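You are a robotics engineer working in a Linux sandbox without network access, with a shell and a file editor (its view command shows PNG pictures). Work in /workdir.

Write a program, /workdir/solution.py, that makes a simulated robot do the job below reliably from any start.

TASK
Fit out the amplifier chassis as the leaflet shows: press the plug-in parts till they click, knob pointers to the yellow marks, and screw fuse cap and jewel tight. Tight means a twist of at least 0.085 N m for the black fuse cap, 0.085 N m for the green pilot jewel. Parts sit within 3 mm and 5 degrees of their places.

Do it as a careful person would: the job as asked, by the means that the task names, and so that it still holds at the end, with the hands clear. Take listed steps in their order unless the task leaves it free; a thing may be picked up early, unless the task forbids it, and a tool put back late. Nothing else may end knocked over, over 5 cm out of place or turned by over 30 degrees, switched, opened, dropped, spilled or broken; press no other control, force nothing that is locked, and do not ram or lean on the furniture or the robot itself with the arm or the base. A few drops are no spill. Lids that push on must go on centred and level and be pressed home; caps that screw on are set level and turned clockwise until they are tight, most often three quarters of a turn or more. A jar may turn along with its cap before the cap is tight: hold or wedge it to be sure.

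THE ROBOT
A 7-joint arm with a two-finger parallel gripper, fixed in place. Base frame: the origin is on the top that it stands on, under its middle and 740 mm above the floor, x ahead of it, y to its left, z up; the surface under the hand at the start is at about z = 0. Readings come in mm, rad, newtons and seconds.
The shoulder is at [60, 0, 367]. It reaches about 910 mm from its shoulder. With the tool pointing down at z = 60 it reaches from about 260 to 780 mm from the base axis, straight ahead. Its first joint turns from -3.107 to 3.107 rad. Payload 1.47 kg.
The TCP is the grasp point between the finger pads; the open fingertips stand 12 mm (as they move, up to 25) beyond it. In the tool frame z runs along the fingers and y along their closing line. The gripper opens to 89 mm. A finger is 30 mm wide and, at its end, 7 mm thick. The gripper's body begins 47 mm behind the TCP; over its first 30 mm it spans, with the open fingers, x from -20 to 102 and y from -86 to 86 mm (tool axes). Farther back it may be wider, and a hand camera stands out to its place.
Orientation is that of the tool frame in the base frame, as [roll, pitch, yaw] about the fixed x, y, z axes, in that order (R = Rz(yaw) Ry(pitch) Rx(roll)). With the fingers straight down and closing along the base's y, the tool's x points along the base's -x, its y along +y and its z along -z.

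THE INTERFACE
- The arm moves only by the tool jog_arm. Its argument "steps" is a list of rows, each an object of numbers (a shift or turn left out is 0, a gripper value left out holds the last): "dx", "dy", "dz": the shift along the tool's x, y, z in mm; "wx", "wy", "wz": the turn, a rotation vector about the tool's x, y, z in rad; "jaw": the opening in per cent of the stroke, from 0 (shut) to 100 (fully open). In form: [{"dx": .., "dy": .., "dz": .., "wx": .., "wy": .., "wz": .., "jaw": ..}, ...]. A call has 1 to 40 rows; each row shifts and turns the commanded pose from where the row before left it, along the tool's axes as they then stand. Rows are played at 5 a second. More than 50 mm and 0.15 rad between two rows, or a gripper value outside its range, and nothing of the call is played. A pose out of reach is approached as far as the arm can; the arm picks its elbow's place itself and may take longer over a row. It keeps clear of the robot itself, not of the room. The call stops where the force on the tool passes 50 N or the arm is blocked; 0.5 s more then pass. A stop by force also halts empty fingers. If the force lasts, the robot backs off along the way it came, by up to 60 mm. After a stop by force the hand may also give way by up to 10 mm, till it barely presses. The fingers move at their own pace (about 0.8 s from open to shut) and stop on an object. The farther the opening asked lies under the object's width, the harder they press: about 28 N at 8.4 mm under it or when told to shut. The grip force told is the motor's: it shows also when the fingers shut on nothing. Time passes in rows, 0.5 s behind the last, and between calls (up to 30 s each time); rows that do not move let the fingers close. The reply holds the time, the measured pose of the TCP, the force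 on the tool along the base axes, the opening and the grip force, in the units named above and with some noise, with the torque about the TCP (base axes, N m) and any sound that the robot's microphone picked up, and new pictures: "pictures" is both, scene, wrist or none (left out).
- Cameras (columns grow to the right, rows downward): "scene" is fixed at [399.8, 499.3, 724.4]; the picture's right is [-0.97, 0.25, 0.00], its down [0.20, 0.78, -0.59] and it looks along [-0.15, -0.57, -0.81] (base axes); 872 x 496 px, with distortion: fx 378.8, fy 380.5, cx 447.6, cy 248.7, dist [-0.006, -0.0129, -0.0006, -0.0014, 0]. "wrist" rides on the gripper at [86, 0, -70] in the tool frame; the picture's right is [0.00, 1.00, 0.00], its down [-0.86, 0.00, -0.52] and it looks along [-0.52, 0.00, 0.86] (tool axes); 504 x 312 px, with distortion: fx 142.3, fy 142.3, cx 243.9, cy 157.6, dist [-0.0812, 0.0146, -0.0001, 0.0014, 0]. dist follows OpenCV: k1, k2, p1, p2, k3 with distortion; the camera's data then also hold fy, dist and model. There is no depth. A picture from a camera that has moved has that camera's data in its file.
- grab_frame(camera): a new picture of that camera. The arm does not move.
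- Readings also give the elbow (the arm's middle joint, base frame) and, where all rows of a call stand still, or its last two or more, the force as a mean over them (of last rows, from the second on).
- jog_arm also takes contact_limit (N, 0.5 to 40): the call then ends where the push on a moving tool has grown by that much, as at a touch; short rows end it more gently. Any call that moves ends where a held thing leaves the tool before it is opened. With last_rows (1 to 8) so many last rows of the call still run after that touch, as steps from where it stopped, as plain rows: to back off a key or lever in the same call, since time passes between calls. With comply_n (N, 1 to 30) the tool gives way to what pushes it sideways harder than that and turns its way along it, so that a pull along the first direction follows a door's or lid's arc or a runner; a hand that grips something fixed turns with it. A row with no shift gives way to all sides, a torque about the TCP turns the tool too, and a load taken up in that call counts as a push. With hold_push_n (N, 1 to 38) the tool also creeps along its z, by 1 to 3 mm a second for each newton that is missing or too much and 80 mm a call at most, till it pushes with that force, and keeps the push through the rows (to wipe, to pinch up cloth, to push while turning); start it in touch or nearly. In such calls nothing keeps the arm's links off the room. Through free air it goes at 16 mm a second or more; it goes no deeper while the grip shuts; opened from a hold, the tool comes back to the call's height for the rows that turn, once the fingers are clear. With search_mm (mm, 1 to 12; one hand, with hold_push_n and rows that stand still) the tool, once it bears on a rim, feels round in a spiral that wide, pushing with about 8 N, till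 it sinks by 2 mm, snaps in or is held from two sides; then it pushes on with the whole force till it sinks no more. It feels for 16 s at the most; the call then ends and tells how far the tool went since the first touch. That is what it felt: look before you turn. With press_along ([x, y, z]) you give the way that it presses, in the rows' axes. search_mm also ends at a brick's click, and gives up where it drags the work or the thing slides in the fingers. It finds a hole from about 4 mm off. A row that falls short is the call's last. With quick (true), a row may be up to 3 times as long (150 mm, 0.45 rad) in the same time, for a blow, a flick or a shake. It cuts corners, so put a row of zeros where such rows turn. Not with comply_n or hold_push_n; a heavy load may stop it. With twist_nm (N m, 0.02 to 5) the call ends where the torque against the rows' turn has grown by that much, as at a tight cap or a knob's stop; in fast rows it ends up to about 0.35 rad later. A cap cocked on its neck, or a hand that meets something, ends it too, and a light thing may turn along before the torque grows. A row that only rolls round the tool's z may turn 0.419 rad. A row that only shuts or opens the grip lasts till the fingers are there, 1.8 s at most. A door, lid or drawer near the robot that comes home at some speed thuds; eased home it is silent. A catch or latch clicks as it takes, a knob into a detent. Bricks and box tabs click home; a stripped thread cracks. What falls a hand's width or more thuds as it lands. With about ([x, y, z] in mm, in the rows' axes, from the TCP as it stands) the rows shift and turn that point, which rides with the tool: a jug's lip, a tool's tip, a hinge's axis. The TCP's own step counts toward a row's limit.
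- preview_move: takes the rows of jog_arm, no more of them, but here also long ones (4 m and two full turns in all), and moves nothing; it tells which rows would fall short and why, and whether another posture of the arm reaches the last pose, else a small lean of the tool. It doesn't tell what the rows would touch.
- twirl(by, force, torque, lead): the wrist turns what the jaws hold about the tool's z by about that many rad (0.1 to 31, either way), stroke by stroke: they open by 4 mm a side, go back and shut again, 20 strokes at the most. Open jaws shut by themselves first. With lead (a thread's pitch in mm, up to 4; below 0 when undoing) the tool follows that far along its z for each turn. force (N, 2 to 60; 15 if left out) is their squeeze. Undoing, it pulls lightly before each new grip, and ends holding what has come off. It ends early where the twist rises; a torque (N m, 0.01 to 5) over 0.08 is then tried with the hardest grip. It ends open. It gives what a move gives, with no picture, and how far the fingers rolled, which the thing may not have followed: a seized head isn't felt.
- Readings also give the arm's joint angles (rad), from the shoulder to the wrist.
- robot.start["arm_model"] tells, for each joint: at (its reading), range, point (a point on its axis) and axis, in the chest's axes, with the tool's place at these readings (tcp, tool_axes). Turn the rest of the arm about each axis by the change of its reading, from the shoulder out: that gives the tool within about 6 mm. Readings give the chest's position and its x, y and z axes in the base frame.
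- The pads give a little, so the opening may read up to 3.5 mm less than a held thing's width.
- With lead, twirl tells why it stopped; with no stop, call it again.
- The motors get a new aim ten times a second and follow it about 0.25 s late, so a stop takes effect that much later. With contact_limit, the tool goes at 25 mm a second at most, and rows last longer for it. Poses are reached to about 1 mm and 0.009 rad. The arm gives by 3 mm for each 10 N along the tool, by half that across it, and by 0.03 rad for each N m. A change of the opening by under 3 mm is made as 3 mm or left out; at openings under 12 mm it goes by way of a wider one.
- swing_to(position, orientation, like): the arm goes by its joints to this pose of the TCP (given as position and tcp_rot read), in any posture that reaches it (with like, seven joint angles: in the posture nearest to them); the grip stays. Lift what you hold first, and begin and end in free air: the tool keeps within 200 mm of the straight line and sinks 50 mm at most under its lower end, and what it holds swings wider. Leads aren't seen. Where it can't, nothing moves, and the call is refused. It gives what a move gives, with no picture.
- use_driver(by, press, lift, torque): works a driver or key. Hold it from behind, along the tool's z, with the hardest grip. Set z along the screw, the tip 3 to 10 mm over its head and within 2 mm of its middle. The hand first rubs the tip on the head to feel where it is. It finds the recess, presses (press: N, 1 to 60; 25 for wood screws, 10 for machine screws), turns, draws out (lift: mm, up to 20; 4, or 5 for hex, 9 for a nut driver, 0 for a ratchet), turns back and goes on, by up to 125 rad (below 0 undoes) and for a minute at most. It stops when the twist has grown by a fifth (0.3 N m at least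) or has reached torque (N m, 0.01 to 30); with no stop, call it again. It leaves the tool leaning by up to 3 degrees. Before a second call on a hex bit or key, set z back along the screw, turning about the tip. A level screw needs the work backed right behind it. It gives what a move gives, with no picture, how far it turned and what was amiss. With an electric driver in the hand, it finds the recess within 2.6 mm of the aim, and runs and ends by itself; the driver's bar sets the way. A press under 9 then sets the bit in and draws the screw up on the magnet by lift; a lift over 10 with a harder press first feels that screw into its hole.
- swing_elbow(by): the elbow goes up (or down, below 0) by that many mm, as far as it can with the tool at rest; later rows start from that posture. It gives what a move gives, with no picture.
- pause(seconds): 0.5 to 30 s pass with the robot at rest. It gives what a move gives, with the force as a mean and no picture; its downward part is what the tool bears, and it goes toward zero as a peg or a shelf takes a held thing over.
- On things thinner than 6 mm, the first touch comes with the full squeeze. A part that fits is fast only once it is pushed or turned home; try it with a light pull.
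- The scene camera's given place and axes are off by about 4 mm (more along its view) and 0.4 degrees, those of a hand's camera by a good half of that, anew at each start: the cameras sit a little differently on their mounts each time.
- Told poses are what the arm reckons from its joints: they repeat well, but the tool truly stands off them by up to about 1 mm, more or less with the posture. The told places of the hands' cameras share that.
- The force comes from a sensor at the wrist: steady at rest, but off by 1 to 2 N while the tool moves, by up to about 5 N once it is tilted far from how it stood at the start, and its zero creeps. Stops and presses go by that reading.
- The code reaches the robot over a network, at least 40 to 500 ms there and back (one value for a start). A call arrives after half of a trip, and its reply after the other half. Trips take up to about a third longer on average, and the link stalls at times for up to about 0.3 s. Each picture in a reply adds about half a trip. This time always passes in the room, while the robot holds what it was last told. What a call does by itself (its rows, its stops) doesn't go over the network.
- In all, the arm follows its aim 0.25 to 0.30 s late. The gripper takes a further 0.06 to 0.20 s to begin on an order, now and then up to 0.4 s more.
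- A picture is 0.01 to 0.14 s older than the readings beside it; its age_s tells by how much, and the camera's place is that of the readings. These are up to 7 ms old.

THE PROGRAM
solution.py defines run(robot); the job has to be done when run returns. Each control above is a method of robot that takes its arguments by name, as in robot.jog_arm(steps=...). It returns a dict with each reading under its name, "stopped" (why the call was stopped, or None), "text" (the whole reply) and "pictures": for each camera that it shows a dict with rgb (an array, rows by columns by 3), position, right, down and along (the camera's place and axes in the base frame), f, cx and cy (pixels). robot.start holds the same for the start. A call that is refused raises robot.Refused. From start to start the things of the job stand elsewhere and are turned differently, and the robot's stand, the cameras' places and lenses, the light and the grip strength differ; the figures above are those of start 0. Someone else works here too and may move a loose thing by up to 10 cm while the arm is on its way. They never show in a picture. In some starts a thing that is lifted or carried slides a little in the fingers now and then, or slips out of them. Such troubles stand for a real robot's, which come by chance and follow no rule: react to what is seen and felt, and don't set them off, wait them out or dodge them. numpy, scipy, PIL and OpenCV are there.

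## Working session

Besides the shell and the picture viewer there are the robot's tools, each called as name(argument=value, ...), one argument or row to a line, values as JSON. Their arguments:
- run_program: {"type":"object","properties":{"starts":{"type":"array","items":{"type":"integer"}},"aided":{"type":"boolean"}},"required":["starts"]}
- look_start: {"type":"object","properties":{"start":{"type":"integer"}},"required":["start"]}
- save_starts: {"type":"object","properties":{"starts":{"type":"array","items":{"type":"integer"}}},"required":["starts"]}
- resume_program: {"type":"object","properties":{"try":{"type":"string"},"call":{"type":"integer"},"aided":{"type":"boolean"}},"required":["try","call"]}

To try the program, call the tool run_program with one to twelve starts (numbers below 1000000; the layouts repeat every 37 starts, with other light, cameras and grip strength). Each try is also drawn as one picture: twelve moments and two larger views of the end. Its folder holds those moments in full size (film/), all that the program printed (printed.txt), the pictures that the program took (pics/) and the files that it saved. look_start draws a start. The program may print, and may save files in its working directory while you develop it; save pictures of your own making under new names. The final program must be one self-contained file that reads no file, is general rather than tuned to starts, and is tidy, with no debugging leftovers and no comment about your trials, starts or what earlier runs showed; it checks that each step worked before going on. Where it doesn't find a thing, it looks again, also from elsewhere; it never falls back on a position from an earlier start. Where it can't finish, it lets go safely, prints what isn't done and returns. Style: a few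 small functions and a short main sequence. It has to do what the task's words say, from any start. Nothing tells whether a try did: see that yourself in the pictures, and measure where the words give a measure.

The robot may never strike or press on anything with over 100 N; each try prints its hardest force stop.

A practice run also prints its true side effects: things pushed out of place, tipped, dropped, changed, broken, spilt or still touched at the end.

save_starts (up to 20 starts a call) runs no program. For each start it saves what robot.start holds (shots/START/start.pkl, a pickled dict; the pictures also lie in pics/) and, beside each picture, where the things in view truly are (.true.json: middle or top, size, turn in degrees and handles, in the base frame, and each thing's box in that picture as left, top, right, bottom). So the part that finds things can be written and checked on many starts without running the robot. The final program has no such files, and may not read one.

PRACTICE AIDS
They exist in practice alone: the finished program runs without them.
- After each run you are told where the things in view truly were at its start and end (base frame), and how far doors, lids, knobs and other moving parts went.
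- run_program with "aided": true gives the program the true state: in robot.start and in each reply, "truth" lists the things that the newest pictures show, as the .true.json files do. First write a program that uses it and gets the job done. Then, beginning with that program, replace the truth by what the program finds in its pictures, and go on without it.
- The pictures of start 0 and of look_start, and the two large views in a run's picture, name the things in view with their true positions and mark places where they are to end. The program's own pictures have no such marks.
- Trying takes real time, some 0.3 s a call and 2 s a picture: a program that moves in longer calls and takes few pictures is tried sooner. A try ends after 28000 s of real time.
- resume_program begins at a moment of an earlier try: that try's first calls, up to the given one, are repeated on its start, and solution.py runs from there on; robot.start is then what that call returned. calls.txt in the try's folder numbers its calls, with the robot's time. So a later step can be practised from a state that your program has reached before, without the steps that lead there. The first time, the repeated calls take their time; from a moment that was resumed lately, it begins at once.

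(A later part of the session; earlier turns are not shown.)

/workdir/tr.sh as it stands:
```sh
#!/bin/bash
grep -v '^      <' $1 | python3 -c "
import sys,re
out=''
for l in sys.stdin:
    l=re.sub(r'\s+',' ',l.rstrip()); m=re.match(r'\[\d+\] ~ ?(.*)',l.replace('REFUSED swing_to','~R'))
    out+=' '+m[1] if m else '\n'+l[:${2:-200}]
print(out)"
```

run_program(
  starts=[86,87,88,89,90,91,92,93,94,95,96,97],
  aided=true,
)

```text
start 86: the program ran to its end; ended at 2685 s after 1347 calls; force stops 0; side effects: none; picture: runs/034_start86/film.png
truly, at the start (base frame, mm): amplifier chassis middle [272.0, 167.0, 51.0], turned -87.0 degrees; blue filter capacitor middle [333.0, -95.0, 49.0], turned 162.0 degrees; blue filter capacitor middle [311.0, -267.0, 15.0], turned 2.0 degrees; white cartridge fuse middle [197.0, -73.0, 21.0], turned -90.0 degrees; black-based output valve middle [382.0, -73.0, 53.0], turned -90.0 degrees; black-based output valve middle [382.0, -130.0, 53.0], turned -90.0 degrees; brown-based rectifier valve middle [382.0, -187.0, 56.0], turned -90.0 degrees; preamp valve middle [465.0, 476.0, 11.0], turned -116.0 degrees; screening can middle [396.0, 621.0, 14.0], turned 37.0 degrees; preamp valve middle [318.0, 490.0, 41.0], turned -90.0 degrees; screening can middle [388.0, 460.0, 32.0], turned -138.0 degrees; preamp valve middle [318.0, 433.0, 41.0], turned -90.0 degrees; screening can middle [398.0, 366.0, 14.0], turned 86.0 degrees; cream pointer knob middle [257.0, 547.0, 28.0], turned -55.0 degrees; cream pointer knob middle [250.0, 417.0, 28.0], turned 115.0 degrees; cream pointer knob middle [152.0, 625.0, 10.0], turned -49.0 degrees
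truly, at the end (base frame, mm): amplifier chassis middle [272.0, 167.0, 51.0], turned -87.0 degrees; blue filter capacitor middle [267.0, 145.0, 83.0], turned -118.0 degrees; blue filter capacitor middle [271.0, 79.0, 83.0], turned 51.0 degrees; black-based output valve middle [332.0, 238.0, 100.0], turned -55.0 degrees; black-based output valve middle [335.0, 173.0, 100.0], turned -40.0 degrees; brown-based rectifier valve middle [339.0, 106.0, 103.0], turned -40.0 degrees; screening can middle [264.0, 267.0, 84.0], turned -14.0 degrees; screening can middle [262.0, 322.0, 84.0], turned -56.0 degrees; screening can middle [267.0, 212.0, 84.0], turned -6.0 degrees; cream pointer knob middle [200.0, 209.0, 65.0], turned -87.0 degrees; cream pointer knob middle [195.0, 319.0, 65.0], turned -87.0 degrees; cream pointer knob middle [202.0, 154.0, 65.0], turned -87.0 degrees; cream pointer knob middle [197.0, 264.0, 65.0], turned -88.0 degrees; red link plug middle [267.0, 15.0, 66.0], turned -56.0 degrees; black fuse cap middle [207.0, 12.0, 75.0], turned -72.0 degrees; green pilot jewel middle [205.0, 79.0, 72.0], turned -33.0 degrees
Trouble with the fuse cap: the fuse cap has moved.
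The chassis is fitted out.

start 87: the program ran to its end; ended at 3353 s after 1740 calls; force stops 0; side effects: none; picture: runs/034_start87/film.png
truly, at the start (base frame, mm): amplifier chassis middle [248.0, 128.0, 51.0], turned -90.0 degrees; blue filter capacitor middle [410.0, -64.0, 31.0], turned 7.0 degrees; blue filter capacitor middle [349.0, -292.0, 31.0], turned 106.0 degrees; white cartridge fuse middle [197.0, -123.0, 21.0], turned -90.0 degrees; black-based output valve middle [382.0, -123.0, 53.0], turned -90.0 degrees; black-based output valve middle [382.0, -180.0, 53.0], turned -90.0 degrees; brown-based rectifier valve middle [382.0, -237.0, 56.0], turned -90.0 degrees; preamp valve middle [320.0, 558.0, 11.0], turned 35.0 degrees; screening can middle [391.0, 597.0, 14.0], turned -68.0 degrees; preamp valve middle [318.0, 438.0, 41.0], turned -90.0 degrees; screening can middle [400.0, 435.0, 32.0], turned 145.0 degrees; preamp valve middle [319.0, 381.0, 41.0], turned -90.0 degrees; screening can middle [387.0, 361.0, 32.0], turned -100.0 degrees; cream pointer knob middle [257.0, 495.0, 28.0], turned -55.0 degrees; cream pointer knob middle [258.0, 381.0, 28.0], turned -110.0 degrees; cream pointer knob middle [123.0, 496.0, 10.0], turned -143.0 degrees
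truly, at the end (base frame, mm): amplifier chassis middle [247.0, 129.0, 51.0], turned -90.0 degrees; blue filter capacitor middle [243.0, 41.0, 83.0], turned -125.0 degrees; blue filter capacitor middle [242.0, 106.0, 83.0], turned 52.0 degrees; black-based output valve middle [311.0, 197.0, 100.0], turned -56.0 degrees; black-based output valve middle [311.0, 132.0, 100.0], turned -41.0 degrees; brown-based rectifier valve middle [312.0, 65.0, 103.0], turned -40.0 degrees; screening can middle [243.0, 284.0, 84.0], turned 113.0 degrees; screening can middle [244.0, 174.0, 84.0], turned -145.0 degrees; screening can middle [244.0, 229.0, 84.0], turned -24.0 degrees; cream pointer knob middle [177.0, 228.0, 65.0], turned -91.0 degrees; cream pointer knob middle [176.0, 283.0, 65.0], turned -88.0 degrees; cream pointer knob middle [177.0, 118.0, 65.0], turned -90.0 degrees; cream pointer knob middle [177.0, 173.0, 65.0], turned -91.0 degrees; red link plug middle [236.0, -23.0, 66.0], turned -102.0 degrees; black fuse cap middle [176.0, -24.0, 75.0], turned -63.0 degrees; green pilot jewel middle [178.0, 43.0, 72.0], turned 105.0 degrees
Trouble with the knob: the knob doesn't go home.
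Trouble with the knob: the knob doesn't follow the fingers.
The chassis is fitted out.

start 88: the program ran to its end; ended at 2992 s after 1525 calls; force stops 0; side effects: none; picture: runs/034_start88/film.png
truly, at the start (base frame, mm): amplifier chassis middle [354.0, -28.0, 51.0], turned -135.0 degrees; blue filter capacitor middle [227.0, -230.0, 49.0], turned -129.0 degrees; blue filter capacitor middle [20.0, -349.0, 31.0], turned 66.0 degrees; white cartridge fuse middle [123.0, -156.0, 21.0], turned -135.0 degrees; black-based output valve middle [254.0, -286.0, 53.0], turned -135.0 degrees; black-based output valve middle [214.0, -327.0, 53.0], turned -135.0 degrees; brown-based rectifier valve middle [81.0, -437.0, 18.0], turned -36.0 degrees; preamp valve middle [699.0, 209.0, 10.0], turned 46.0 degrees; screening can middle [719.0, 74.0, 14.0], turned -32.0 degrees; preamp valve middle [607.0, 157.0, 41.0], turned -135.0 degrees; screening can middle [615.0, 65.0, 32.0], turned 74.0 degrees; screening can middle [595.0, 25.0, 14.0], turned 43.0 degrees; cream pointer knob middle [604.0, 240.0, 28.0], turned -100.0 degrees; cream pointer knob middle [492.0, 185.0, 28.0], turned 30.0 degrees; cream pointer knob middle [477.0, 295.0, 10.0], turned -166.0 degrees; cream pointer knob middle [443.0, 233.0, 10.0], turned 150.0 degrees
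truly, at the end (base frame, mm): amplifier chassis middle [354.0, -28.0, 51.0], turned -135.0 degrees; blue filter capacitor middle [289.0, -86.0, 83.0], turned 71.0 degrees; blue filter capacitor middle [334.0, -40.0, 83.0], turned 174.0 degrees; black-based output valve middle [401.0, -71.0, 100.0], turned -130.0 degrees; black-based output valve middle [447.0, -25.0, 100.0], turned -144.0 degrees; brown-based rectifier valve middle [353.0, -119.0, 103.0], turned -110.0 degrees; screening can middle [422.0, 45.0, 84.0], turned -118.0 degrees; screening can middle [461.0, 84.0, 84.0], turned -83.0 degrees; screening can middle [383.0, 6.0, 84.0], turned -91.0 degrees; cream pointer knob middle [414.0, 131.0, 65.0], turned -136.0 degrees; cream pointer knob middle [375.0, 92.0, 65.0], turned -134.0 degrees; cream pointer knob middle [336.0, 53.0, 65.0], turned -136.0 degrees; cream pointer knob middle [297.0, 14.0, 65.0], turned -135.0 degrees; red link plug middle [238.0, -127.0, 66.0], turned -56.0 degrees; black fuse cap middle [195.0, -85.0, 75.0], turned 164.0 degrees; green pilot jewel middle [244.0, -39.0, 72.0], turned -68.0 degrees
Trouble with the preamp valve: the preamp valve has moved.
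Trouble with the pilot bulb: the pilot bulb is not where it was seen.
Trouble with the pilot bulb: the pilot bulb doesn't go home.
Trouble with the pilot bulb: the pilot bulb is not where it was seen.
Trouble with the pilot bulb: no pilot bulb is to be seen.
Trouble with the pilot bulb: no pilot bulb is to be seen.
The chassis is fitted out.

start 89: the program ran to its end; ended at 2596 s after 1306 calls; force stops 0; side effects: none; picture: runs/034_start89/film.png
truly, at the start (base frame, mm): amplifier chassis middle [270.0, 180.0, 51.0], turned -90.0 degrees; blue filter capacitor middle [308.0, -31.0, 45.0], turned -53.0 degrees; blue filter capacitor middle [284.0, -147.0, 49.0], turned 20.0 degrees; white cartridge fuse middle [197.0, -73.0, 21.0], turned -90.0 degrees; black-based output valve middle [382.0, -73.0, 53.0], turned -90.0 degrees; black-based output valve middle [382.0, -130.0, 53.0], turned -90.0 degrees; brown-based rectifier valve middle [415.0, -289.0, 18.0], turned -29.0 degrees; preamp valve middle [444.0, 517.0, 11.0], turned 160.0 degrees; screening can middle [335.0, 674.0, 14.0], turned 133.0 degrees; preamp valve middle [320.0, 490.0, 41.0], turned -86.0 degrees; screening can middle [384.0, 494.0, 50.0], turned -86.0 degrees; preamp valve middle [324.0, 433.0, 41.0], turned -86.0 degrees; screening can middle [370.0, 412.0, 32.0], turned 67.0 degrees; cream pointer knob middle [256.0, 543.0, 28.0], turned -51.0 degrees; cream pointer knob middle [254.0, 437.0, 28.0], turned -167.0 degrees; cream pointer knob middle [111.0, 524.0, 10.0], turned 14.0 degrees
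truly, at the end (base frame, mm): amplifier chassis middle [270.0, 180.0, 51.0], turned -90.0 degrees; blue filter capacitor middle [265.0, 93.0, 83.0], turned -178.0 degrees; blue filter capacitor middle [265.0, 158.0, 83.0], turned 84.0 degrees; black-based output valve middle [334.0, 183.0, 100.0], turned -10.0 degrees; black-based output valve middle [334.0, 248.0, 100.0], turned -40.0 degrees; brown-based rectifier valve middle [334.0, 116.0, 103.0], turned -117.0 degrees; screening can middle [267.0, 280.0, 84.0], turned -106.0 degrees; screening can middle [267.0, 335.0, 84.0], turned -35.0 degrees; screening can middle [267.0, 225.0, 84.0], turned -10.0 degrees; cream pointer knob middle [200.0, 280.0, 65.0], turned -91.0 degrees; cream pointer knob middle [200.0, 335.0, 65.0], turned -89.0 degrees; cream pointer knob middle [200.0, 225.0, 65.0], turned -90.0 degrees; cream pointer knob middle [200.0, 170.0, 65.0], turned -89.0 degrees; red link plug middle [258.0, 28.0, 66.0], turned -40.0 degrees; black fuse cap middle [198.0, 28.0, 75.0], turned 73.0 degrees; green pilot jewel middle [200.0, 95.0, 72.0], turned 144.0 degrees
The chassis is fitted out.

start 90: the program ran to its end; ended at 3748 s after 1653 calls; force stops 0; side effects: pointer knob is still touched; picture: runs/034_start90/film.png
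truly, at the start (base frame, mm): amplifier chassis middle [270.0, 180.0, 51.0], turned -90.0 degrees; blue filter capacitor middle [306.0, -30.0, 45.0], turned 27.0 degrees; blue filter capacitor middle [343.0, -261.0, 31.0], turned -41.0 degrees; white cartridge fuse middle [197.0, -73.0, 21.0], turned -90.0 degrees; black-based output valve middle [382.0, -73.0, 53.0], turned -90.0 degrees; black-based output valve middle [382.0, -130.0, 53.0], turned -90.0 degrees; brown-based rectifier valve middle [419.0, -274.0, 18.0], turned -78.0 degrees; preamp valve middle [319.0, 601.0, 11.0], turned 147.0 degrees; screening can middle [485.0, 533.0, 14.0], turned -162.0 degrees; preamp valve middle [318.0, 490.0, 41.0], turned -90.0 degrees; screening can middle [364.0, 497.0, 32.0], turned 123.0 degrees; preamp valve middle [342.0, 386.0, 11.0], turned 164.0 degrees; screening can middle [408.0, 383.0, 24.0], turned -53.0 degrees; cream pointer knob middle [257.0, 547.0, 28.0], turned -55.0 degrees; cream pointer knob middle [257.0, 433.0, 28.0], turned -110.0 degrees; cream pointer knob middle [151.0, 509.0, 10.0], turned -156.0 degrees
truly, at the end (base frame, mm): amplifier chassis middle [270.0, 180.0, 51.0], turned -90.0 degrees; blue filter capacitor middle [265.0, 93.0, 83.0], turned -115.0 degrees; blue filter capacitor middle [265.0, 158.0, 83.0], turned -96.0 degrees; black-based output valve middle [334.0, 183.0, 100.0], turned -39.0 degrees; black-based output valve middle [334.0, 248.0, 100.0], turned -40.0 degrees; brown-based rectifier valve middle [334.0, 116.0, 103.0], turned 7.0 degrees; screening can middle [267.0, 280.0, 84.0], turned 75.0 degrees; screening can middle [267.0, 335.0, 84.0], turned -20.0 degrees; screening can middle [267.0, 225.0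, 84.0], turned -70.0 degrees; cream pointer knob middle [200.0, 335.0, 65.0], turned -89.0 degrees; cream pointer knob middle [200.0, 280.0, 65.0], turned -91.0 degrees; cream pointer knob middle [200.0, 225.0, 65.0], turned -92.0 degrees; cream pointer knob middle [200.0, 170.0, 76.0], turned 102.0 degrees; red link plug middle [258.0, 28.0, 66.0], turned -55.0 degrees; black fuse cap middle [198.0, 28.0, 75.0], turned 3.0 degrees; green pilot jewel middle [200.0, 95.0, 72.0], turned 144.0 degrees
Trouble with the rectifier valve: the arm stopped in row 8: the held thing left the tool; the commanded pose is now the measured one.
Trouble with the rectifier valve: the rectifier valve has moved.
Trouble with the fuse: the fuse is not where it was seen.
Trouble with the fuse: the fuse is not where it was seen.
LIMIT

start 91: the program ran to its end; ended at 3118 s after 1272 calls; force stops 0; side effects: none; picture: runs/034_start91/film.png
truly, at the start (base frame, mm): amplifier chassis middle [270.0, 180.0, 51.0], turned -90.0 degrees; blue filter capacitor middle [406.0, -17.0, 31.0], turned 89.0 degrees; blue filter capacitor middle [409.0, -180.0, 49.0], turned -132.0 degrees; white cartridge fuse middle [197.0, -73.0, 21.0], turned -90.0 degrees; black-based output valve middle [382.0, -73.0, 53.0], turned -90.0 degrees; black-based output valve middle [382.0, -130.0, 53.0], turned -90.0 degrees; brown-based rectifier valve middle [260.0, -289.0, 18.0], turned 91.0 degrees; preamp valve middle [318.0, 547.0, 41.0], turned -90.0 degrees; screening can middle [334.0, 620.0, 14.0], turned 106.0 degrees; preamp valve middle [318.0, 490.0, 41.0], turned -90.0 degrees; screening can middle [396.0, 494.0, 32.0], turned 124.0 degrees; preamp valve middle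 [318.0, 386.0, 10.0], turned -111.0 degrees; screening can middle [372.0, 432.0, 32.0], turned 104.0 degrees; cream pointer knob middle [257.0, 547.0, 28.0], turned -55.0 degrees; cream pointer knob middle [257.0, 433.0, 28.0], turned -110.0 degrees; cream pointer knob middle [170.0, 509.0, 28.0], turned 35.0 degrees
truly, at the end (base frame, mm): amplifier chassis middle [270.0, 180.0, 51.0], turned -90.0 degrees; blue filter capacitor middle [265.0, 92.0, 83.0], turned 168.0 degrees; blue filter capacitor middle [266.0, 158.0, 83.0], turned 172.0 degrees; black-based output valve middle [334.0, 183.0, 100.0], turned 126.0 degrees; black-based output valve middle [334.0, 248.0, 100.0], turned -10.0 degrees; brown-based rectifier valve middle [334.0, 116.0, 103.0], turned -95.0 degrees; screening can middle [267.0, 280.0, 84.0], turned -14.0 degrees; screening can middle [267.0, 225.0, 84.0], turned -2.0 degrees; screening can middle [267.0, 335.0, 84.0], turned -29.0 degrees; cream pointer knob middle [200.0, 280.0, 65.0], turned -92.0 degrees; cream pointer knob middle [200.0, 225.0, 65.0], turned -88.0 degrees; cream pointer knob middle [200.0, 335.0, 65.0], turned -90.0 degrees; cream pointer knob middle [200.0, 170.0, 65.0], turned -89.0 degrees; red link plug middle [258.0, 28.0, 66.0], turned -56.0 degrees; black fuse cap middle [198.0, 28.0, 75.0], turned 101.0 degrees; green pilot jewel middle [200.0, 95.0, 72.0], turned 160.0 degrees
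The chassis is fitted out.

start 92: the program ran to its end; ended at 3082 s after 1457 calls; force stops 0; side effects: none; picture: runs/034_start92/film.png
truly, at the start (base frame, mm): amplifier chassis middle [259.0, 79.0, 51.0], turned -93.0 degrees; blue filter capacitor middle [329.0, -193.0, 49.0], turned 42.0 degrees; blue filter capacitor middle [355.0, -365.0, 31.0], turned 130.0 degrees; black-based output valve middle [382.0, -173.0, 53.0], turned -90.0 degrees; black-based output valve middle [382.0, -230.0, 53.0], turned -90.0 degrees; brown-based rectifier valve middle [253.0, -381.0, 18.0], turned -170.0 degrees; preamp valve middle [441.0, 489.0, 11.0], turned 111.0 degrees; screening can middle [382.0, 503.0, 14.0], turned 99.0 degrees; preamp valve middle [318.0, 390.0, 41.0], turned -90.0 degrees; screening can middle [400.0, 390.0, 32.0], turned 116.0 degrees; preamp valve middle [318.0, 333.0, 41.0], turned -90.0 degrees; screening can middle [384.0, 324.0, 32.0], turned 14.0 degrees; cream pointer knob middle [257.0, 447.0, 28.0], turned -55.0 degrees; cream pointer knob middle [185.0, 293.0, 12.0], turned -24.0 degrees; cream pointer knob middle [117.0, 369.0, 10.0], turned -139.0 degrees; cream pointer knob middle [144.0, 418.0, 10.0], turned -166.0 degrees
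truly, at the end (base frame, mm): amplifier chassis middle [259.0, 79.0, 51.0], turned -93.0 degrees; blue filter capacitor middle [252.0, 57.0, 83.0], turned 105.0 degrees; blue filter capacitor middle [249.0, -8.0, 83.0], turned -32.0 degrees; black-based output valve middle [326.0, 144.0, 100.0], turned -42.0 degrees; black-based output valve middle [323.0, 79.0, 100.0], turned -40.0 degrees; brown-based rectifier valve middle [320.0, 12.0, 103.0], turned 58.0 degrees; screening can middle [262.0, 234.0, 84.0], turned -128.0 degrees; screening can middle [260.0, 179.0, 84.0], turned -26.0 degrees; screening can middle [258.0, 124.0, 84.0], turned 179.0 degrees; cream pointer knob middle [191.0, 127.0, 65.0], turned -94.0 degrees; cream pointer knob middle [188.0, 72.0, 65.0], turned -93.0 degrees; cream pointer knob middle [195.0, 237.0, 65.0], turned -93.0 degrees; cream pointer knob middle [193.0, 182.0, 65.0], turned -93.0 degrees; red link plug middle [240.0, -73.0, 66.0], turned -70.0 degrees; black fuse cap middle [180.0, -70.0, 75.0], turned 14.0 degrees; green pilot jewel middle [185.0, -3.0, 72.0], turned -10.0 degrees
Trouble with the knob: the fingers didn't get the knob.
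Trouble with the knob: the arm the held thing left the tool; the commanded pose is now the measured one.
The chassis is fitted out.

start 93: the program ran to its end; ended at 2869 s after 1332 calls; force stops 0; side effects: none; picture: runs/034_start93/film.png
truly, at the start (base frame, mm): amplifier chassis middle [318.0, 68.0, 51.0], turned -91.0 degrees; blue filter capacitor middle [318.0, -173.0, 49.0], turned -90.0 degrees; blue filter capacitor middle [331.0, -369.0, 31.0], turned -180.0 degrees; black-based output valve middle [382.0, -173.0, 53.0], turned -90.0 degrees; black-based output valve middle [382.0, -230.0, 53.0], turned -90.0 degrees; brown-based rectifier valve middle [267.0, -385.0, 18.0], turned -70.0 degrees; preamp valve middle [458.0, 446.0, 11.0], turned -26.0 degrees; screening can middle [406.0, 570.0, 14.0], turned -138.0 degrees; preamp valve middle [318.0, 396.0, 41.0], turned -78.0 degrees; screening can middle [380.0, 409.0, 50.0], turned -78.0 degrees; preamp valve middle [318.0, 291.0, 11.0], turned 4.0 degrees; screening can middle [392.0, 353.0, 50.0], turned -78.0 degrees; cream pointer knob middle [246.0, 439.0, 28.0], turned -43.0 degrees; cream pointer knob middle [289.0, 348.0, 28.0], turned -8.0 degrees; cream pointer knob middle [163.0, 449.0, 28.0], turned 59.0 degrees; cream pointer knob middle [140.0, 383.0, 10.0], turned 153.0 degrees
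truly, at the end (base frame, mm): amplifier chassis middle [317.0, 68.0, 51.0], turned -91.0 degrees; blue filter capacitor middle [311.0, 46.0, 83.0], turned 80.0 degrees; blue filter capacitor middle [310.0, -19.0, 83.0], turned 21.0 degrees; black-based output valve middle [381.0, 69.0, 100.0], turned -42.0 degrees; black-based output valve middle [383.0, 134.0, 100.0], turned -34.0 degrees; brown-based rectifier valve middle [380.0, 2.0, 103.0], turned -96.0 degrees; screening can middle [315.0, 113.0, 84.0], turned -46.0 degrees; screening can middle [317.0, 168.0, 84.0], turned -154.0 degrees; screening can middle [318.0, 223.0, 84.0], turned -89.0 degrees; cream pointer knob middle [248.0, 115.0, 65.0], turned -92.0 degrees; cream pointer knob middle [250.0, 170.0, 65.0], turned -92.0 degrees; cream pointer knob middle [251.0, 225.0, 65.0], turned -91.0 degrees; cream pointer knob middle [247.0, 60.0, 65.0], turned -91.0 degrees; red link plug middle [302.0, -84.0, 67.0], turned -70.0 degrees; black fuse cap middle [242.0, -82.0, 75.0], turned 25.0 degrees; green pilot jewel middle [245.0, -15.0, 72.0], turned 171.0 degrees
The chassis is fitted out.

start 94: the program ran to its end; ended at 2611 s after 1312 calls; force stops 0; side effects: none; picture: runs/034_start94/film.png
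truly, at the start (base frame, mm): amplifier chassis middle [323.0, 123.0, 51.0], turned -87.0 degrees; blue filter capacitor middle [317.0, -152.0, 49.0], turned -124.0 degrees; blue filter capacitor middle [271.0, -305.0, 31.0], turned -113.0 degrees; white cartridge fuse middle [197.0, -123.0, 21.0], turned -90.0 degrees; black-based output valve middle [382.0, -123.0, 53.0], turned -90.0 degrees; black-based output valve middle [382.0, -180.0, 53.0], turned -90.0 degrees; brown-based rectifier valve middle [407.0, -324.0, 18.0], turned -77.0 degrees; preamp valve middle [335.0, 560.0, 11.0], turned -120.0 degrees; screening can middle [438.0, 550.0, 14.0], turned -57.0 degrees; preamp valve middle [318.0, 440.0, 41.0], turned -90.0 degrees; screening can middle [382.0, 440.0, 50.0], turned -90.0 degrees; preamp valve middle [318.0, 383.0, 41.0], turned -90.0 degrees; screening can middle [415.0, 336.0, 14.0], turned -94.0 degrees; cream pointer knob middle [257.0, 497.0, 28.0], turned -55.0 degrees; cream pointer knob middle [263.0, 403.0, 28.0], turned 119.0 degrees; cream pointer knob middle [133.0, 416.0, 10.0], turned 115.0 degrees
truly, at the end (base frame, mm): amplifier chassis middle [323.0, 123.0, 51.0], turned -88.0 degrees; blue filter capacitor middle [318.0, 101.0, 83.0], turned -90.0 degrees; blue filter capacitor middle [322.0, 36.0, 83.0], turned -49.0 degrees; black-based output valve middle [384.0, 194.0, 100.0], turned -56.0 degrees; black-based output valve middle [387.0, 129.0, 100.0], turned -10.0 degrees; brown-based rectifier valve middle [390.0, 62.0, 103.0], turned -94.0 degrees; screening can middle [316.0, 223.0, 84.0], turned -93.0 degrees; screening can middle [313.0, 278.0, 84.0], turned -32.0 degrees; screening can middle [318.0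, 168.0, 84.0], turned 73.0 degrees; cream pointer knob middle [246.0, 275.0, 65.0], turned -87.0 degrees; cream pointer knob middle [249.0, 220.0, 65.0], turned -88.0 degrees; cream pointer knob middle [253.0, 110.0, 65.0], turned -87.0 degrees; cream pointer knob middle [251.0, 165.0, 65.0], turned -87.0 degrees; red link plug middle [318.0, -29.0, 66.0], turned -86.0 degrees; black fuse cap middle [258.0, -32.0, 75.0], turned 103.0 degrees; green pilot jewel middle [257.0, 35.0, 72.0], turned -32.0 degrees
The chassis is fitted out.

start 95: the program ran to its end; ended at 2932 s after 1324 calls; force stops 0; side effects: none; picture: runs/034_start95/film.png
truly, at the start (base frame, mm): amplifier chassis middle [276.0, 214.0, 51.0], turned -88.0 degrees; blue filter capacitor middle [331.0, -69.0, 49.0], turned 86.0 degrees; blue filter capacitor middle [394.0, -193.0, 31.0], turned -6.0 degrees; white cartridge fuse middle [197.0, -23.0, 21.0], turned -90.0 degrees; black-based output valve middle [382.0, -23.0, 53.0], turned -90.0 degrees; black-based output valve middle [382.0, -80.0, 53.0], turned -90.0 degrees; brown-based rectifier valve middle [296.0, -251.0, 18.0], turned -90.0 degrees; preamp valve middle [393.0, 648.0, 10.0], turned 74.0 degrees; screening can middle [513.0, 630.0, 14.0], turned -170.0 degrees; preamp valve middle [318.0, 540.0, 41.0], turned -90.0 degrees; screening can middle [382.0, 540.0, 50.0], turned -90.0 degrees; preamp valve middle [318.0, 483.0, 41.0], turned -90.0 degrees; screening can middle [430.0, 416.0, 14.0], turned -68.0 degrees; cream pointer knob middle [257.0, 597.0, 28.0], turned -55.0 degrees; cream pointer knob middle [185.0, 459.0, 28.0], turned -146.0 degrees; cream pointer knob middle [119.0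, 524.0, 12.0], turned -10.0 degrees
truly, at the end (base frame, mm): amplifier chassis middle [276.0, 215.0, 51.0], turned -89.0 degrees; blue filter capacitor middle [274.0, 127.0, 83.0], turned 150.0 degrees; blue filter capacitor middle [271.0, 193.0, 83.0], turned 73.0 degrees; black-based output valve middle [340.0, 219.0, 100.0], turned -25.0 degrees; black-based output valve middle [338.0, 284.0, 100.0], turned 169.0 degrees; brown-based rectifier valve middle [342.0, 152.0, 103.0], turned -62.0 degrees; screening can middle [272.0, 259.0, 84.0], turned -43.0 degrees; screening can middle [269.0, 369.0, 84.0], turned -130.0 degrees; screening can middle [271.0, 314.0, 84.0], turned 130.0 degrees; cream pointer knob middle [202.0, 368.0, 65.0], turned -86.0 degrees; cream pointer knob middle [204.0, 313.0, 65.0], turned -87.0 degrees; cream pointer knob middle [207.0, 203.0, 65.0], turned -89.0 degrees; cream pointer knob middle [205.0, 258.0, 65.0], turned -87.0 degrees; red link plug middle [268.0, 62.0, 66.0], turned -102.0 degrees; black fuse cap middle [208.0, 61.0, 75.0], turned -161.0 degrees; green pilot jewel middle [208.0, 128.0, 72.0], turned 128.0 degrees
Trouble with the pilot bulb: the pilot bulb is not where it was seen.
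The chassis is fitted out.

start 96: the program ran to its end; ended at 3682 s after 1863 calls; force stops 0; side effects: none; picture: runs/034_start96/film.png
truly, at the start (base frame, mm): amplifier chassis middle [264.0, 226.0, 51.0], turned -89.0 degrees; blue filter capacitor middle [345.0, -25.0, 49.0], turned -54.0 degrees; blue filter capacitor middle [396.0, -228.0, 31.0], turned 73.0 degrees; black-based output valve middle [408.0, 36.0, 16.0], turned -158.0 degrees; black-based output valve middle [382.0, -80.0, 53.0], turned -90.0 degrees; brown-based rectifier valve middle [304.0, -241.0, 18.0], turned -143.0 degrees; preamp valve middle [452.0, 580.0, 11.0], turned -15.0 degrees; screening can middle [443.0, 661.0, 14.0], turned 159.0 degrees; preamp valve middle [347.0, 434.0, 29.0], turned -93.0 degrees; screening can middle [345.0, 533.0, 32.0], turned 143.0 degrees; preamp valve middle [318.0, 483.0, 41.0], turned -90.0 degrees; screening can middle [411.0, 371.0, 14.0], turned 88.0 degrees; cream pointer knob middle [257.0, 597.0, 28.0], turned -55.0 degrees; cream pointer knob middle [257.0, 483.0, 28.0], turned -110.0 degrees; cream pointer knob middle [145.0, 625.0, 10.0], turned -89.0 degrees; cream pointer knob middle [103.0, 476.0, 10.0], turned -28.0 degrees
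truly, at the end (base frame, mm): amplifier chassis middle [264.0, 226.0, 51.0], turned -89.0 degrees; blue filter capacitor middle [259.0, 204.0, 83.0], turned 10.0 degrees; blue filter capacitor middle [260.0, 139.0, 83.0], turned 33.0 degrees; black-based output valve middle [328.0, 230.0, 100.0], turned -11.0 degrees; black-based output valve middle [327.0, 295.0, 100.0], turned 124.0 degrees; brown-based rectifier valve middle [329.0, 163.0, 103.0], turned -26.0 degrees; screening can middle [259.0, 381.0, 84.0], turned 30.0 degrees; screening can middle [260.0, 326.0, 84.0], turned 111.0 degrees; screening can middle [261.0, 271.0, 84.0], turned -6.0 degrees; cream pointer knob middle [193.0, 325.0, 65.0], turned -89.0 degrees; cream pointer knob middle [194.0, 270.0, 65.0], turned -87.0 degrees; cream pointer knob middle [194.0, 215.0, 65.0], turned -91.0 degrees; cream pointer knob middle [192.0, 380.0, 65.0], turned -89.0 degrees; red link plug middle [254.0, 74.0, 66.0], turned -116.0 degrees; black fuse cap middle [194.0, 73.0, 75.0], turned 136.0 degrees; green pilot jewel middle [195.0, 140.0, 72.0], turned 136.0 degrees
Trouble with the fuse: the fuse is not where it was seen.
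Trouble with the pilot bulb: the pilot bulb is not where it was seen.
Trouble with the pilot bulb: the pilot bulb is not where it was seen.
Trouble with the pilot bulb: the pilot bulb is not where it was seen.
Trouble with the pilot bulb: the pilot bulb is not where it was seen.
Trouble with the pilot bulb: the pilot bulb is not where it was seen.
The chassis is fitted out.

start 97: the program ran to its end; ended at 3592 s after 1651 calls; force stops 0; side effects: none; picture: runs/034_start97/film.png
truly, at the start (base frame, mm): amplifier chassis middle [270.0, 180.0, 51.0], turned -90.0 degrees; blue filter capacitor middle [333.0, -77.0, 49.0], turned -93.0 degrees; blue filter capacitor middle [347.0, -176.0, 49.0], turned -85.0 degrees; black-based output valve middle [408.0, -23.0, 16.0], turned -173.0 degrees; black-based output valve middle [382.0, -130.0, 53.0], turned -90.0 degrees; brown-based rectifier valve middle [260.0, -306.0, 18.0], turned -67.0 degrees; preamp valve middle [402.0, 598.0, 11.0], turned 135.0 degrees; screening can middle [451.0, 525.0, 14.0], turned 164.0 degrees; preamp valve middle [334.0, 386.0, 11.0], turned 72.0 degrees; screening can middle [382.0, 490.0, 50.0], turned -90.0 degrees; preamp valve middle [318.0, 433.0, 41.0], turned -90.0 degrees; screening can middle [382.0, 433.0, 50.0], turned -90.0 degrees; cream pointer knob middle [257.0, 547.0, 28.0], turned -55.0 degrees; cream pointer knob middle [257.0, 433.0, 28.0], turned -110.0 degrees; cream pointer knob middle [172.0, 526.0, 28.0], turned 171.0 degrees; cream pointer knob middle [141.0, 466.0, 12.0], turned 78.0 degrees
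truly, at the end (base frame, mm): amplifier chassis middle [270.0, 180.0, 51.0], turned -90.0 degrees; blue filter capacitor middle [265.0, 93.0, 83.0], turned -29.0 degrees; blue filter capacitor middle [265.0, 157.0, 83.0], turned -21.0 degrees; black-based output valve middle [334.0, 183.0, 100.0], turned -95.0 degrees; black-based output valve middle [334.0, 248.0, 100.0], turned 6.0 degrees; brown-based rectifier valve middle [334.0, 116.0, 103.0], turned -62.0 degrees; screening can middle [267.0, 225.0, 84.0], turned 66.0 degrees; screening can middle [267.0, 335.0, 84.0], turned -12.0 degrees; screening can middle [267.0, 280.0, 84.0], turned -28.0 degrees; cream pointer knob middle [200.0, 280.0, 65.0], turned -91.0 degrees; cream pointer knob middle [200.0, 225.0, 65.0], turned -89.0 degrees; cream pointer knob middle [200.0, 335.0, 65.0], turned -89.0 degrees; cream pointer knob middle [200.0, 170.0, 65.0], turned -89.0 degrees; red link plug middle [258.0, 28.0, 67.0], turned -56.0 degrees; black fuse cap middle [198.0, 28.0, 75.0], turned 38.0 degrees; green pilot jewel middle [200.0, 95.0, 72.0], turned 7.0 degrees
Trouble with the preamp valve: the preamp valve is not where it was seen.
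Trouble with the preamp valve: the hand can't get at the preamp valve.
Trouble with the preamp valve: the preamp valve is not where it was seen.
Trouble with the preamp valve: the preamp valve is not where it was seen.
Trouble with the screening can: the arm stopped in row 7: the held thing left the tool; the commanded pose is now the measured one.
Trouble with the fuse: the fuse is not where it was seen.
The chassis is fitted out.
```

```bash
cd /workdir; export OMP_NUM_THREADS=1 OPENBLAS_NUM_THREADS=1; tail -2 v/c48b.log; cat v/mock1.log; for s in 86 87 88 89 90 91 92 93 94 95 96 97; do tail -1 runs/034_start$s/trace.txt; done; for s in 87 90 93 96; do ./tr.sh runs/034_start$s/trace.txt 30 | grep -o "take <[a-z ]*\|T[-0-9.]* rim? w[0-9.]* w[0-9.]* SIDE.\|in? w[0-9.]* w[0-9.]* SIDE." | tr '\n' ' ' | sed 's/take </\n/g' | grep SIDE; done | sort | cut -c1-120
```

```text
90000 6427 0.216 0.0 [0 0 0 0 0 0 0 0 0 0 0 0 0 0 0 0]
96000 6825 0.211 0.0 [0 0 0 0 0 0 0 0 0 0 0 0 0 0 0 0]
0 335s calls 847 {'routes': 163, 'troute': 50, 'legs': 258, 'rad': 337, 'takes': 32} 
1 300s calls 746 {'routes': 139, 'troute': 25, 'legs': 235, 'rad': 330, 'takes': 26} 
2 700s calls 811 {'routes': 155, 'troute': 132, 'legs': 248, 'rad': 360, 'takes': 30} 
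3 213s calls 694 {'routes': 133, 'troute': 81, 'legs': 205, 'rad': 278, 'takes': 24, 'noroute': 2, 'retreat': 2} 
4 184s calls 823 {'routes': 156, 'troute': 52, 'legs': 258, 'rad': 358, 'takes': 30, 'noroute': 1, 'retreat': 1} 
5 266s calls 861 {'routes': 164, 'troute': 49, 'legs': 270, 'rad': 381, 'takes': 32, 'noroute': 1, 'retreat': 1} 
6 204s calls 738 {'routes': 141, 'troute': 77, 'legs': 223, 'rad': 300, 'takes': 26, 'noroute': 2, 'retreat': 2} 
7 158s calls 805 {'routes': 148, 'troute': 49, 'legs': 263, 'rad': 358, 'takes': 28, 'noroute': 1, 'retreat': 2, 'short': 2} 
8 186s calls 788 {'routes': 147, 'troute': 41, 'legs': 251, 'rad': 340, 'takes': 28} 
9 188s calls 832 {'routes': 159, 'troute': 22, 'legs': 256, 'rad': 363, 'takes': 31} 
10 210s calls 782 {'routes': 148, 'troute': 38, 'legs': 243, 'rad': 333, 'takes': 28, 'noroute': 1, 'retreat': 1} 
11 167s calls 850 {'routes': 159, 'troute': 31, 'legs': 274, 'rad': 367, 'takes': 31} 
12 222s calls 840 {'routes': 159, 'troute': 31, 'legs': 264, 'rad': 388, 'takes': 31} 
13 286s calls 802 {'routes': 151, 'troute': 23, 'legs': 252, 'rad': 342, 'takes': 29} 
14 124s calls 827 {'routes': 160, 'troute': 34, 'legs': 249, 'rad': 346, 'takes': 31, 'noroute': 1, 'retreat': 1} 
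15 130s calls 779 {'routes': 147, 'troute': 17, 'legs': 242, 'rad': 332, 'takes': 28} 
16 151s calls 846 {'routes': 160, 'troute': 40, 'legs': 268, 'rad': 361, 'takes': 31, 'noroute': 1, 'retreat': 1} 
17 131s calls 800 {'routes': 152, 'troute': 31, 'legs': 248, 'rad': 340, 'takes': 29, 'noroute': 1, 'retreat': 1} 
18 171s calls 786 {'routes': 148, 'troute': 27, 'legs': 247, 'rad': 353, 'takes': 28, 'noroute': 1, 'retreat': 1} 
19 82s calls 764 {'routes': 143, 'troute': 13, 'legs': 240, 'rad': 323, 'takes': 27} 
20 97s calls 736 {'routes': 140, 'troute': 25, 'legs': 223, 'rad': 298, 'takes': 26, 'noroute': 1, 'retreat': 1} 
21 104s calls 825 {'routes': 156, 'troute': 29, 'legs': 260, 'rad': 373, 'takes': 30, 'noroute': 1, 'retreat': 1} 
22 111s calls 885 {'routes': 167, 'troute': 21, 'legs': 283, 'rad': 398, 'takes': 33} 
23 122s calls 821 {'routes': 156, 'troute': 27, 'legs': 256, 'rad': 347, 'takes': 30, 'noroute': 1, 'retreat': 1} 
24 172s calls 709 {'routes': 132, 'troute': 28, 'legs': 222, 'rad': 293, 'takes': 24, 'noroute': 1, 'retreat': 1} 
25 95s calls 724 {'routes': 136, 'troute': 26, 'legs': 224, 'rad': 308, 'takes': 25, 'noroute': 1, 'retreat': 1} 
26 137s calls 826 {'routes': 157, 'troute': 40, 'legs': 259, 'rad': 351, 'takes': 30, 'noroute': 2, 'retreat': 2} 
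[1347] end 57 min, cpu 188 s, rss 218 MB
[1740] end 75 min, cpu 248 s, rss 218 MB
[1525] end 60 min, cpu 185 s, rss 218 MB
[1306] end 59 min, cpu 186 s, rss 220 MB
[1653] end 85 min, cpu 578 s, rss 219 MB
[1272] end 62 min, cpu 177 s, rss 218 MB
[1457] end 64 min, cpu 261 s, rss 218 MB
[1332] end 63 min, cpu 129 s, rss 221 MB
[1312] end 58 min, cpu 145 s, rss 219 MB
[1324] end 58 min, cpu 180 s, rss 221 MB
[1863] end 72 min, cpu 233 s, rss 220 MB
[1651] end 69 min, cpu 264 s, rss 220 MB
capacitor  T11.0 rim? w2.9 w3.4 SIDE1 in? w2.5 w3.7 SIDE1 
capacitor  T12.4 rim? w3.7 w1.8 SIDE1 in? w3.9 w2.9 SIDE1 
capacitor  T12.5 rim? w2.1 w4.3 SIDE1 in? w3.0 w4.0 SIDE1 
capacitor  T12.5 rim? w3.7 w1.5 SIDE1 in? w3.1 w3.1 SIDE1 
capacitor  T15.7 rim? w3.0 w3.4 SIDE1 in? w2.7 w3.2 SIDE1 
capacitor  in? w2.1 w3.7 SIDE1 
capacitor  in? w2.5 w3.6 SIDE1 
capacitor  in? w2.9 w3.6 SIDE1 
fuse  T17.1 rim? w2.6 w3.5 SIDE1 in? w3.8 w3.4 SIDE1 
fuse  T17.9 rim? w1.5 w0.6 SIDE0 in? w3.5 w3.4 SIDE1 
fuse  T18.1 rim? w0.9 w0.7 SIDE0 in? w3.7 w3.5 SIDE1 
fuse  in? w2.9 w3.8 SIDE1 
fuse cap  T7.9 rim? w0.2 w1.7 SIDE0 in? w3.9 w4.0 SIDE1 
fuse cap  T8.4 rim? w3.5 w0.7 SIDE1 in? w4.0 w3.9 SIDE1 
fuse cap  T9.1 rim? w1.1 w6.5 SIDE1 in? w4.0 w4.0 SIDE1 
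fuse cap  in? w3.9 w4.1 SIDE1 
jewel  in? w3.7 w3.7 SIDE1 
jewel  in? w4.0 w4.0 SIDE1 
jewel  in? w4.0 w4.0 SIDE1 
jewel  in? w4.0 w4.0 SIDE1 
knob  T12.2 rim? w3.3 w4.6 SIDE1 in? w4.0 w3.1 SIDE1 
knob  T12.9 rim? w3.4 w3.6 SIDE1 in? w3.4 w3.9 SIDE1 
knob  T12.9 rim? w3.8 w2.8 SIDE1 in? w4.0 w3.5 SIDE1 
knob  T13.0 rim? w3.3 w2.4 SIDE1 in? w3.6 w3.8 SIDE1 
knob  T13.5 rim? w1.5 w7.0 SIDE1 in? w3.6 w3.6 SIDE1 
knob  T13.6 rim? w2.0 w3.0 SIDE1 in? w3.8 w4.0 SIDE1 
knob  T13.7 rim? w1.4 w3.3 SIDE1 in? w4.0 w3.2 SIDE1 
knob  T13.7 rim? w2.9 w5.2 SIDE1 in? w3.2 w3.5 SIDE1 
knob  T13.8 rim? w1.4 w8.1 SIDE1 in? w3.8 w3.5 SIDE1 
knob  T13.9 rim? w3.4 w1.6 SIDE1 in? w3.7 w3.6 SIDE1 
knob  T14.0 rim? w1.2 w3.0 SIDE0 in? w3.4 w3.9 SIDE1 
knob  T14.4 rim? w0.4 w4.5 SIDE1 in? w3.9 w4.1 SIDE1 
knob  T14.6 rim? w0.8 w1.2 SIDE0 in? w4.0 w3.6 SIDE1 
knob  T15.0 rim? w0.4 w0.6 SIDE0 in? w3.7 w3.6 SIDE1 
knob  T17.4 rim? w2.7 w4.0 SIDE1 in? w3.7 w3.7 SIDE1 
knob  in? w3.7 w3.5 SIDE1 
link plug  T6.8 rim? w4.0 w3.9 SIDE1 
link plug  T7.4 rim? w3.9 w3.6 SIDE1 in? w3.9 w3.9 SIDE1 
link plug  T7.6 rim? w1.4 w6.6 SIDE1 in? w3.9 w3.9 SIDE1 
link plug  T8.2 rim? w3.7 w4.0 SIDE1 in? w3.9 w4.0 SIDE1 
output valve  T11.5 rim? w0.9 w0.7 SIDE0 in? w3.8 w3.3 SIDE1 
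output valve  T15.5 rim? w3.7 w3.8 SIDE1 in? w3.1 w4.0 SIDE1 
output valve  T9.2 rim? w2.8 w4.1 SIDE1 in? w3.3 w3.8 SIDE1 
output valve  T9.6 rim? w1.2 w5.7 SIDE1 in? w3.3 w3.8 SIDE1 
output valve  T9.6 rim? w1.8 w5.0 SIDE1 in? w3.7 w3.9 SIDE1 
output valve  T9.6 rim? w3.0 w1.9 SIDE1 in? w3.5 w3.8 SIDE1 
output valve  T9.6 rim? w3.3 w4.1 SIDE1 in? w3.8 w3.3 SIDE1 
output valve  T9.7 rim? w1.3 w3.7 SIDE1 in? w3.6 w2.6 SIDE1 
pilot bulb  T10.9 rim? w0.6 w3.5 SIDE0 in? w3.4 w4.0 SIDE1 
pilot bulb  T8.3 rim? w3.9 w2.8 SIDE1 in? w3.8 w3.3 SIDE1 
pilot bulb  in? w3.5 w3.6 SIDE1 
preamp valve  T10.6 rim? w4.5 w4.1 SIDE1 in? w4.2 w4.1 SIDE1 
preamp valve  T6.5 rim? w3.9 w3.9 SIDE1 in? w3.6 w4.4 SIDE1 
preamp valve  T7.6 rim? w4.0 w3.7 SIDE1 in? w4.0 w3.9 SIDE1 
preamp valve  T8.0 rim? w1.3 w3.8 SIDE1 in? w3.8 w4.2 SIDE1 
preamp valve  T8.0 rim? w3.0 w3.9 SIDE1 in? w4.1 w3.6 SIDE1 
preamp valve  T8.1 rim? w0.5 w3.8 SIDE0 in? w3.7 w4.3 SIDE1 
preamp valve  T8.1 rim? w3.5 w0.5 SIDE0 in? w4.1 w3.9 SIDE1 
preamp valve  T8.2 rim? w3.3 w4.5 SIDE1 in? w4.1 w3.6 SIDE1 
preamp valve  T8.4 rim? w0.5 w0.5 SIDE0 in? w3.9 w4.2 SIDE1 
preamp valve  T8.4 rim? w1.0 w4.3 SIDE0 in? w3.6 w4.4 SIDE1 
preamp valve  T8.4 rim? w1.1 w1.5 SIDE0 in? w4.0 w4.1 SIDE1 
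preamp valve  T8.8 rim? w3.4 w5.0 SIDE1 in? w4.0 w3.9 SIDE1 
rectifier valve  T10.0 rim? w1.7 w3.4 SIDE1 in? w3.2 w3.8 SIDE1 
rectifier valve  T11.3 rim? w0.8 w0.4 SIDE0 in? w3.3 w3.5 SIDE1 
rectifier valve  T8.8 rim? w3.7 w3.5 SIDE1 in? w3.7 w3.4 SIDE1 
rectifier valve  T9.2 rim? w3.3 w3.8 SIDE1 in? w3.5 w4.2 SIDE1 
screening can  T5.4 rim? w1.2 w3.4 SIDE1 in? w2.3 w5.2 SIDE1 
screening can  T6.7 rim? w0.7 w3.2 SIDE0 in? w3.3 w3.9 SIDE1 
screening can  T6.8 rim? w2.9 w2.3 SIDE1 in? w3.2 w2.8 SIDE1 
screening can  T7.1 rim? w2.9 w1.5 SIDE1 in? w3.3 w3.5 SIDE1 
screening can  T7.7 rim? w1.5 w2.3 SIDE1 in? w3.7 w3.4 SIDE1 
screening can  T8.3 rim? w0.7 w2.6 SIDE0 in? w3.4 w3.7 SIDE1 
screening can  T8.8 rim? w2.0 w2.1 SIDE1 in? w3.0 w3.5 SIDE1 
screening can  in? w2.7 w3.6 SIDE1 
screening can  in? w2.8 w4.0 SIDE1 
screening can  in? w2.9 w3.7 SIDE1 
screening can  in? w3.2 w3.0 SIDE1 
screening can  in? w3.8 w3.2 SIDE1 
```

```bash
cd /workdir; for s in 86 88 89 91 92 94 95 97; do ./tr.sh runs/034_start$s/trace.txt 32 | grep SIDE | cut -c1-330 | sed "s/^/$s /"; done; echo; for s in 88 91 94 97; do ./tr.sh runs/034_start$s/trace.txt 32 | grep -o "press.*TRYTURN.*" | cut -c1-300| sed "s/^/$s /"; done; echo;  ./tr.sh runs/034_start87/trace.txt 100 | grep -B2 -A2 '!!' | cut -c1-600
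```

```text
88 [58] take <output valve [ 213.1  insert sh0.3 T17.9 search 3 [-1.1 0.3 -3.7] w3.8 w3.7 SIDE1 -0.2/10 -0.6/15 snap -4.4/12
88 [252] take <preamp valve [606.1  insert sh0.3 T7.4 search 3 [-0.8 -2. -1. ] w3.4 w4.4 SIDE1 -0.5/6 -2.0/9 snap -5.6/6
91 [86] take <output valve [382.5 - insert R R sh0.5 T20.6 search 3 [ 1. 1.3 -4.6] w3.3 w3.9 SIDE1 0.0/11 -0.2/16 snap -4.5/12(d2.5)
94 [270] take <preamp valve [316.3  retreat insert sh0.7 T12.7 search 3 [-0.9 0.7 -2.6] w4.1 w3.8 SIDE1 -0.3/9 snap -4.0/8
97 [652] take <preamp valve [ 76.1  insert sh0.5 T7.8 search 3 [ 2. -1.5 0.6] w4.2 w3.7 SIDE1 -0.9/5 -2.2/8 -3.3/13 snap -6.0/11

88 press T2.0 1.7/8 1.5/14 1.5/19 snap 0.4/23 sh0.0 stroke0.50 tilt0 ptr-0.3 ptr0.5 TRYTURN F2 STOP 7 ptr0.9 ptr1.5 align sh0.0 stroke2.00 tilt0 ptr0.4 ptr0.4
91 press T1.9 1.7/6 1.4/14 1.2/21 snap 0.0/25 sh0.9 stroke0.50 tilt0 ptr1.6 ptr-0.1 TRYTURN F0 STOP 21 ptr0.8 ptr0.8 align sh0.7 stroke2.00 tilt0 ptr1.1 ptr0.7
94 press T2.3 2.1/8 1.9/13 1.6/18 1.5/24 snap 0.4/30 sh0.7 stroke0.50 tilt0 ptr-1.1 ptr-0.7 TRYTURN F1 STOP 8 ptr-1.2 ptr-1.2 align sh0.6 stroke2.00 tilt0 ptr0.1 ptr-0.5
97 press T2.3 2.1/6 1.9/12 1.6/19 1.4/25 snap 0.5/33 sh0.3 stroke0.50 tilt0 ptr-2.8 ptr-2.1 TRYTURN F2 STOP 6 ptr-1.7 ptr-2.3 align sh0.0 stroke2.00 tilt0 ptr0.3 ptr-0.6

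[1397] examine <knob [124. 413. 9.5] up s0.60 v2.0>
[1397] take <knob [124. 413. 9.5] up s0.60 v2.0> (lean -0 w22.5 o40 s0.0 h6 r1.1) [124. 413. 31.] ti insert ptr128.8 sh0.6 T13.9 rim? w3.4 w1.6 SIDE1 T14.1 search 3 [ 0.6 -0.5 -12.5] in? w3.7 w3.6 SIDE1 align sh0.8 stroke1.20 tilt0 ptr30.1 F1 ptr3.7 ptr1.1 snap F1 STOP ptr1.2 ptr2.5 F1 STOP ptr1.8 ptr0.0 press T1.2 1.0/8 0.9/16 0.7/24 0.7/32 0.6/38 0.5/47
[1466] !! press the knob doesn't go home align sh0.7 stroke1.20 tilt0 ptr3.1 ptr2.5 F1 STOP ptr2.9 ptr2.2 F1 STOP ptr1.8 ptr1.5 F1 STOP ptr1.6 ptr2.3 F1 STOP ptr3.0 ptr3.4 F1 STOP ptr2.3 ptr3.5 F1 STOP ptr2.3 ptr1.7 F1 STOP ptr1.9 ptr2.5 F1 STOP ptr2.1 ptr2.9 F2 STOP
[1535] !! align the knob doesn't follow the fingers
[1548] examine <knob [176.4 174.3 65.1] up s0.63 v1.0>
[1548] take <knob [176.4 174.3 65.1] up s0.63 v1.0> (lean -0 w22.5 o40 s0.0 h6 r1.1) [176.4 174.3 86
```

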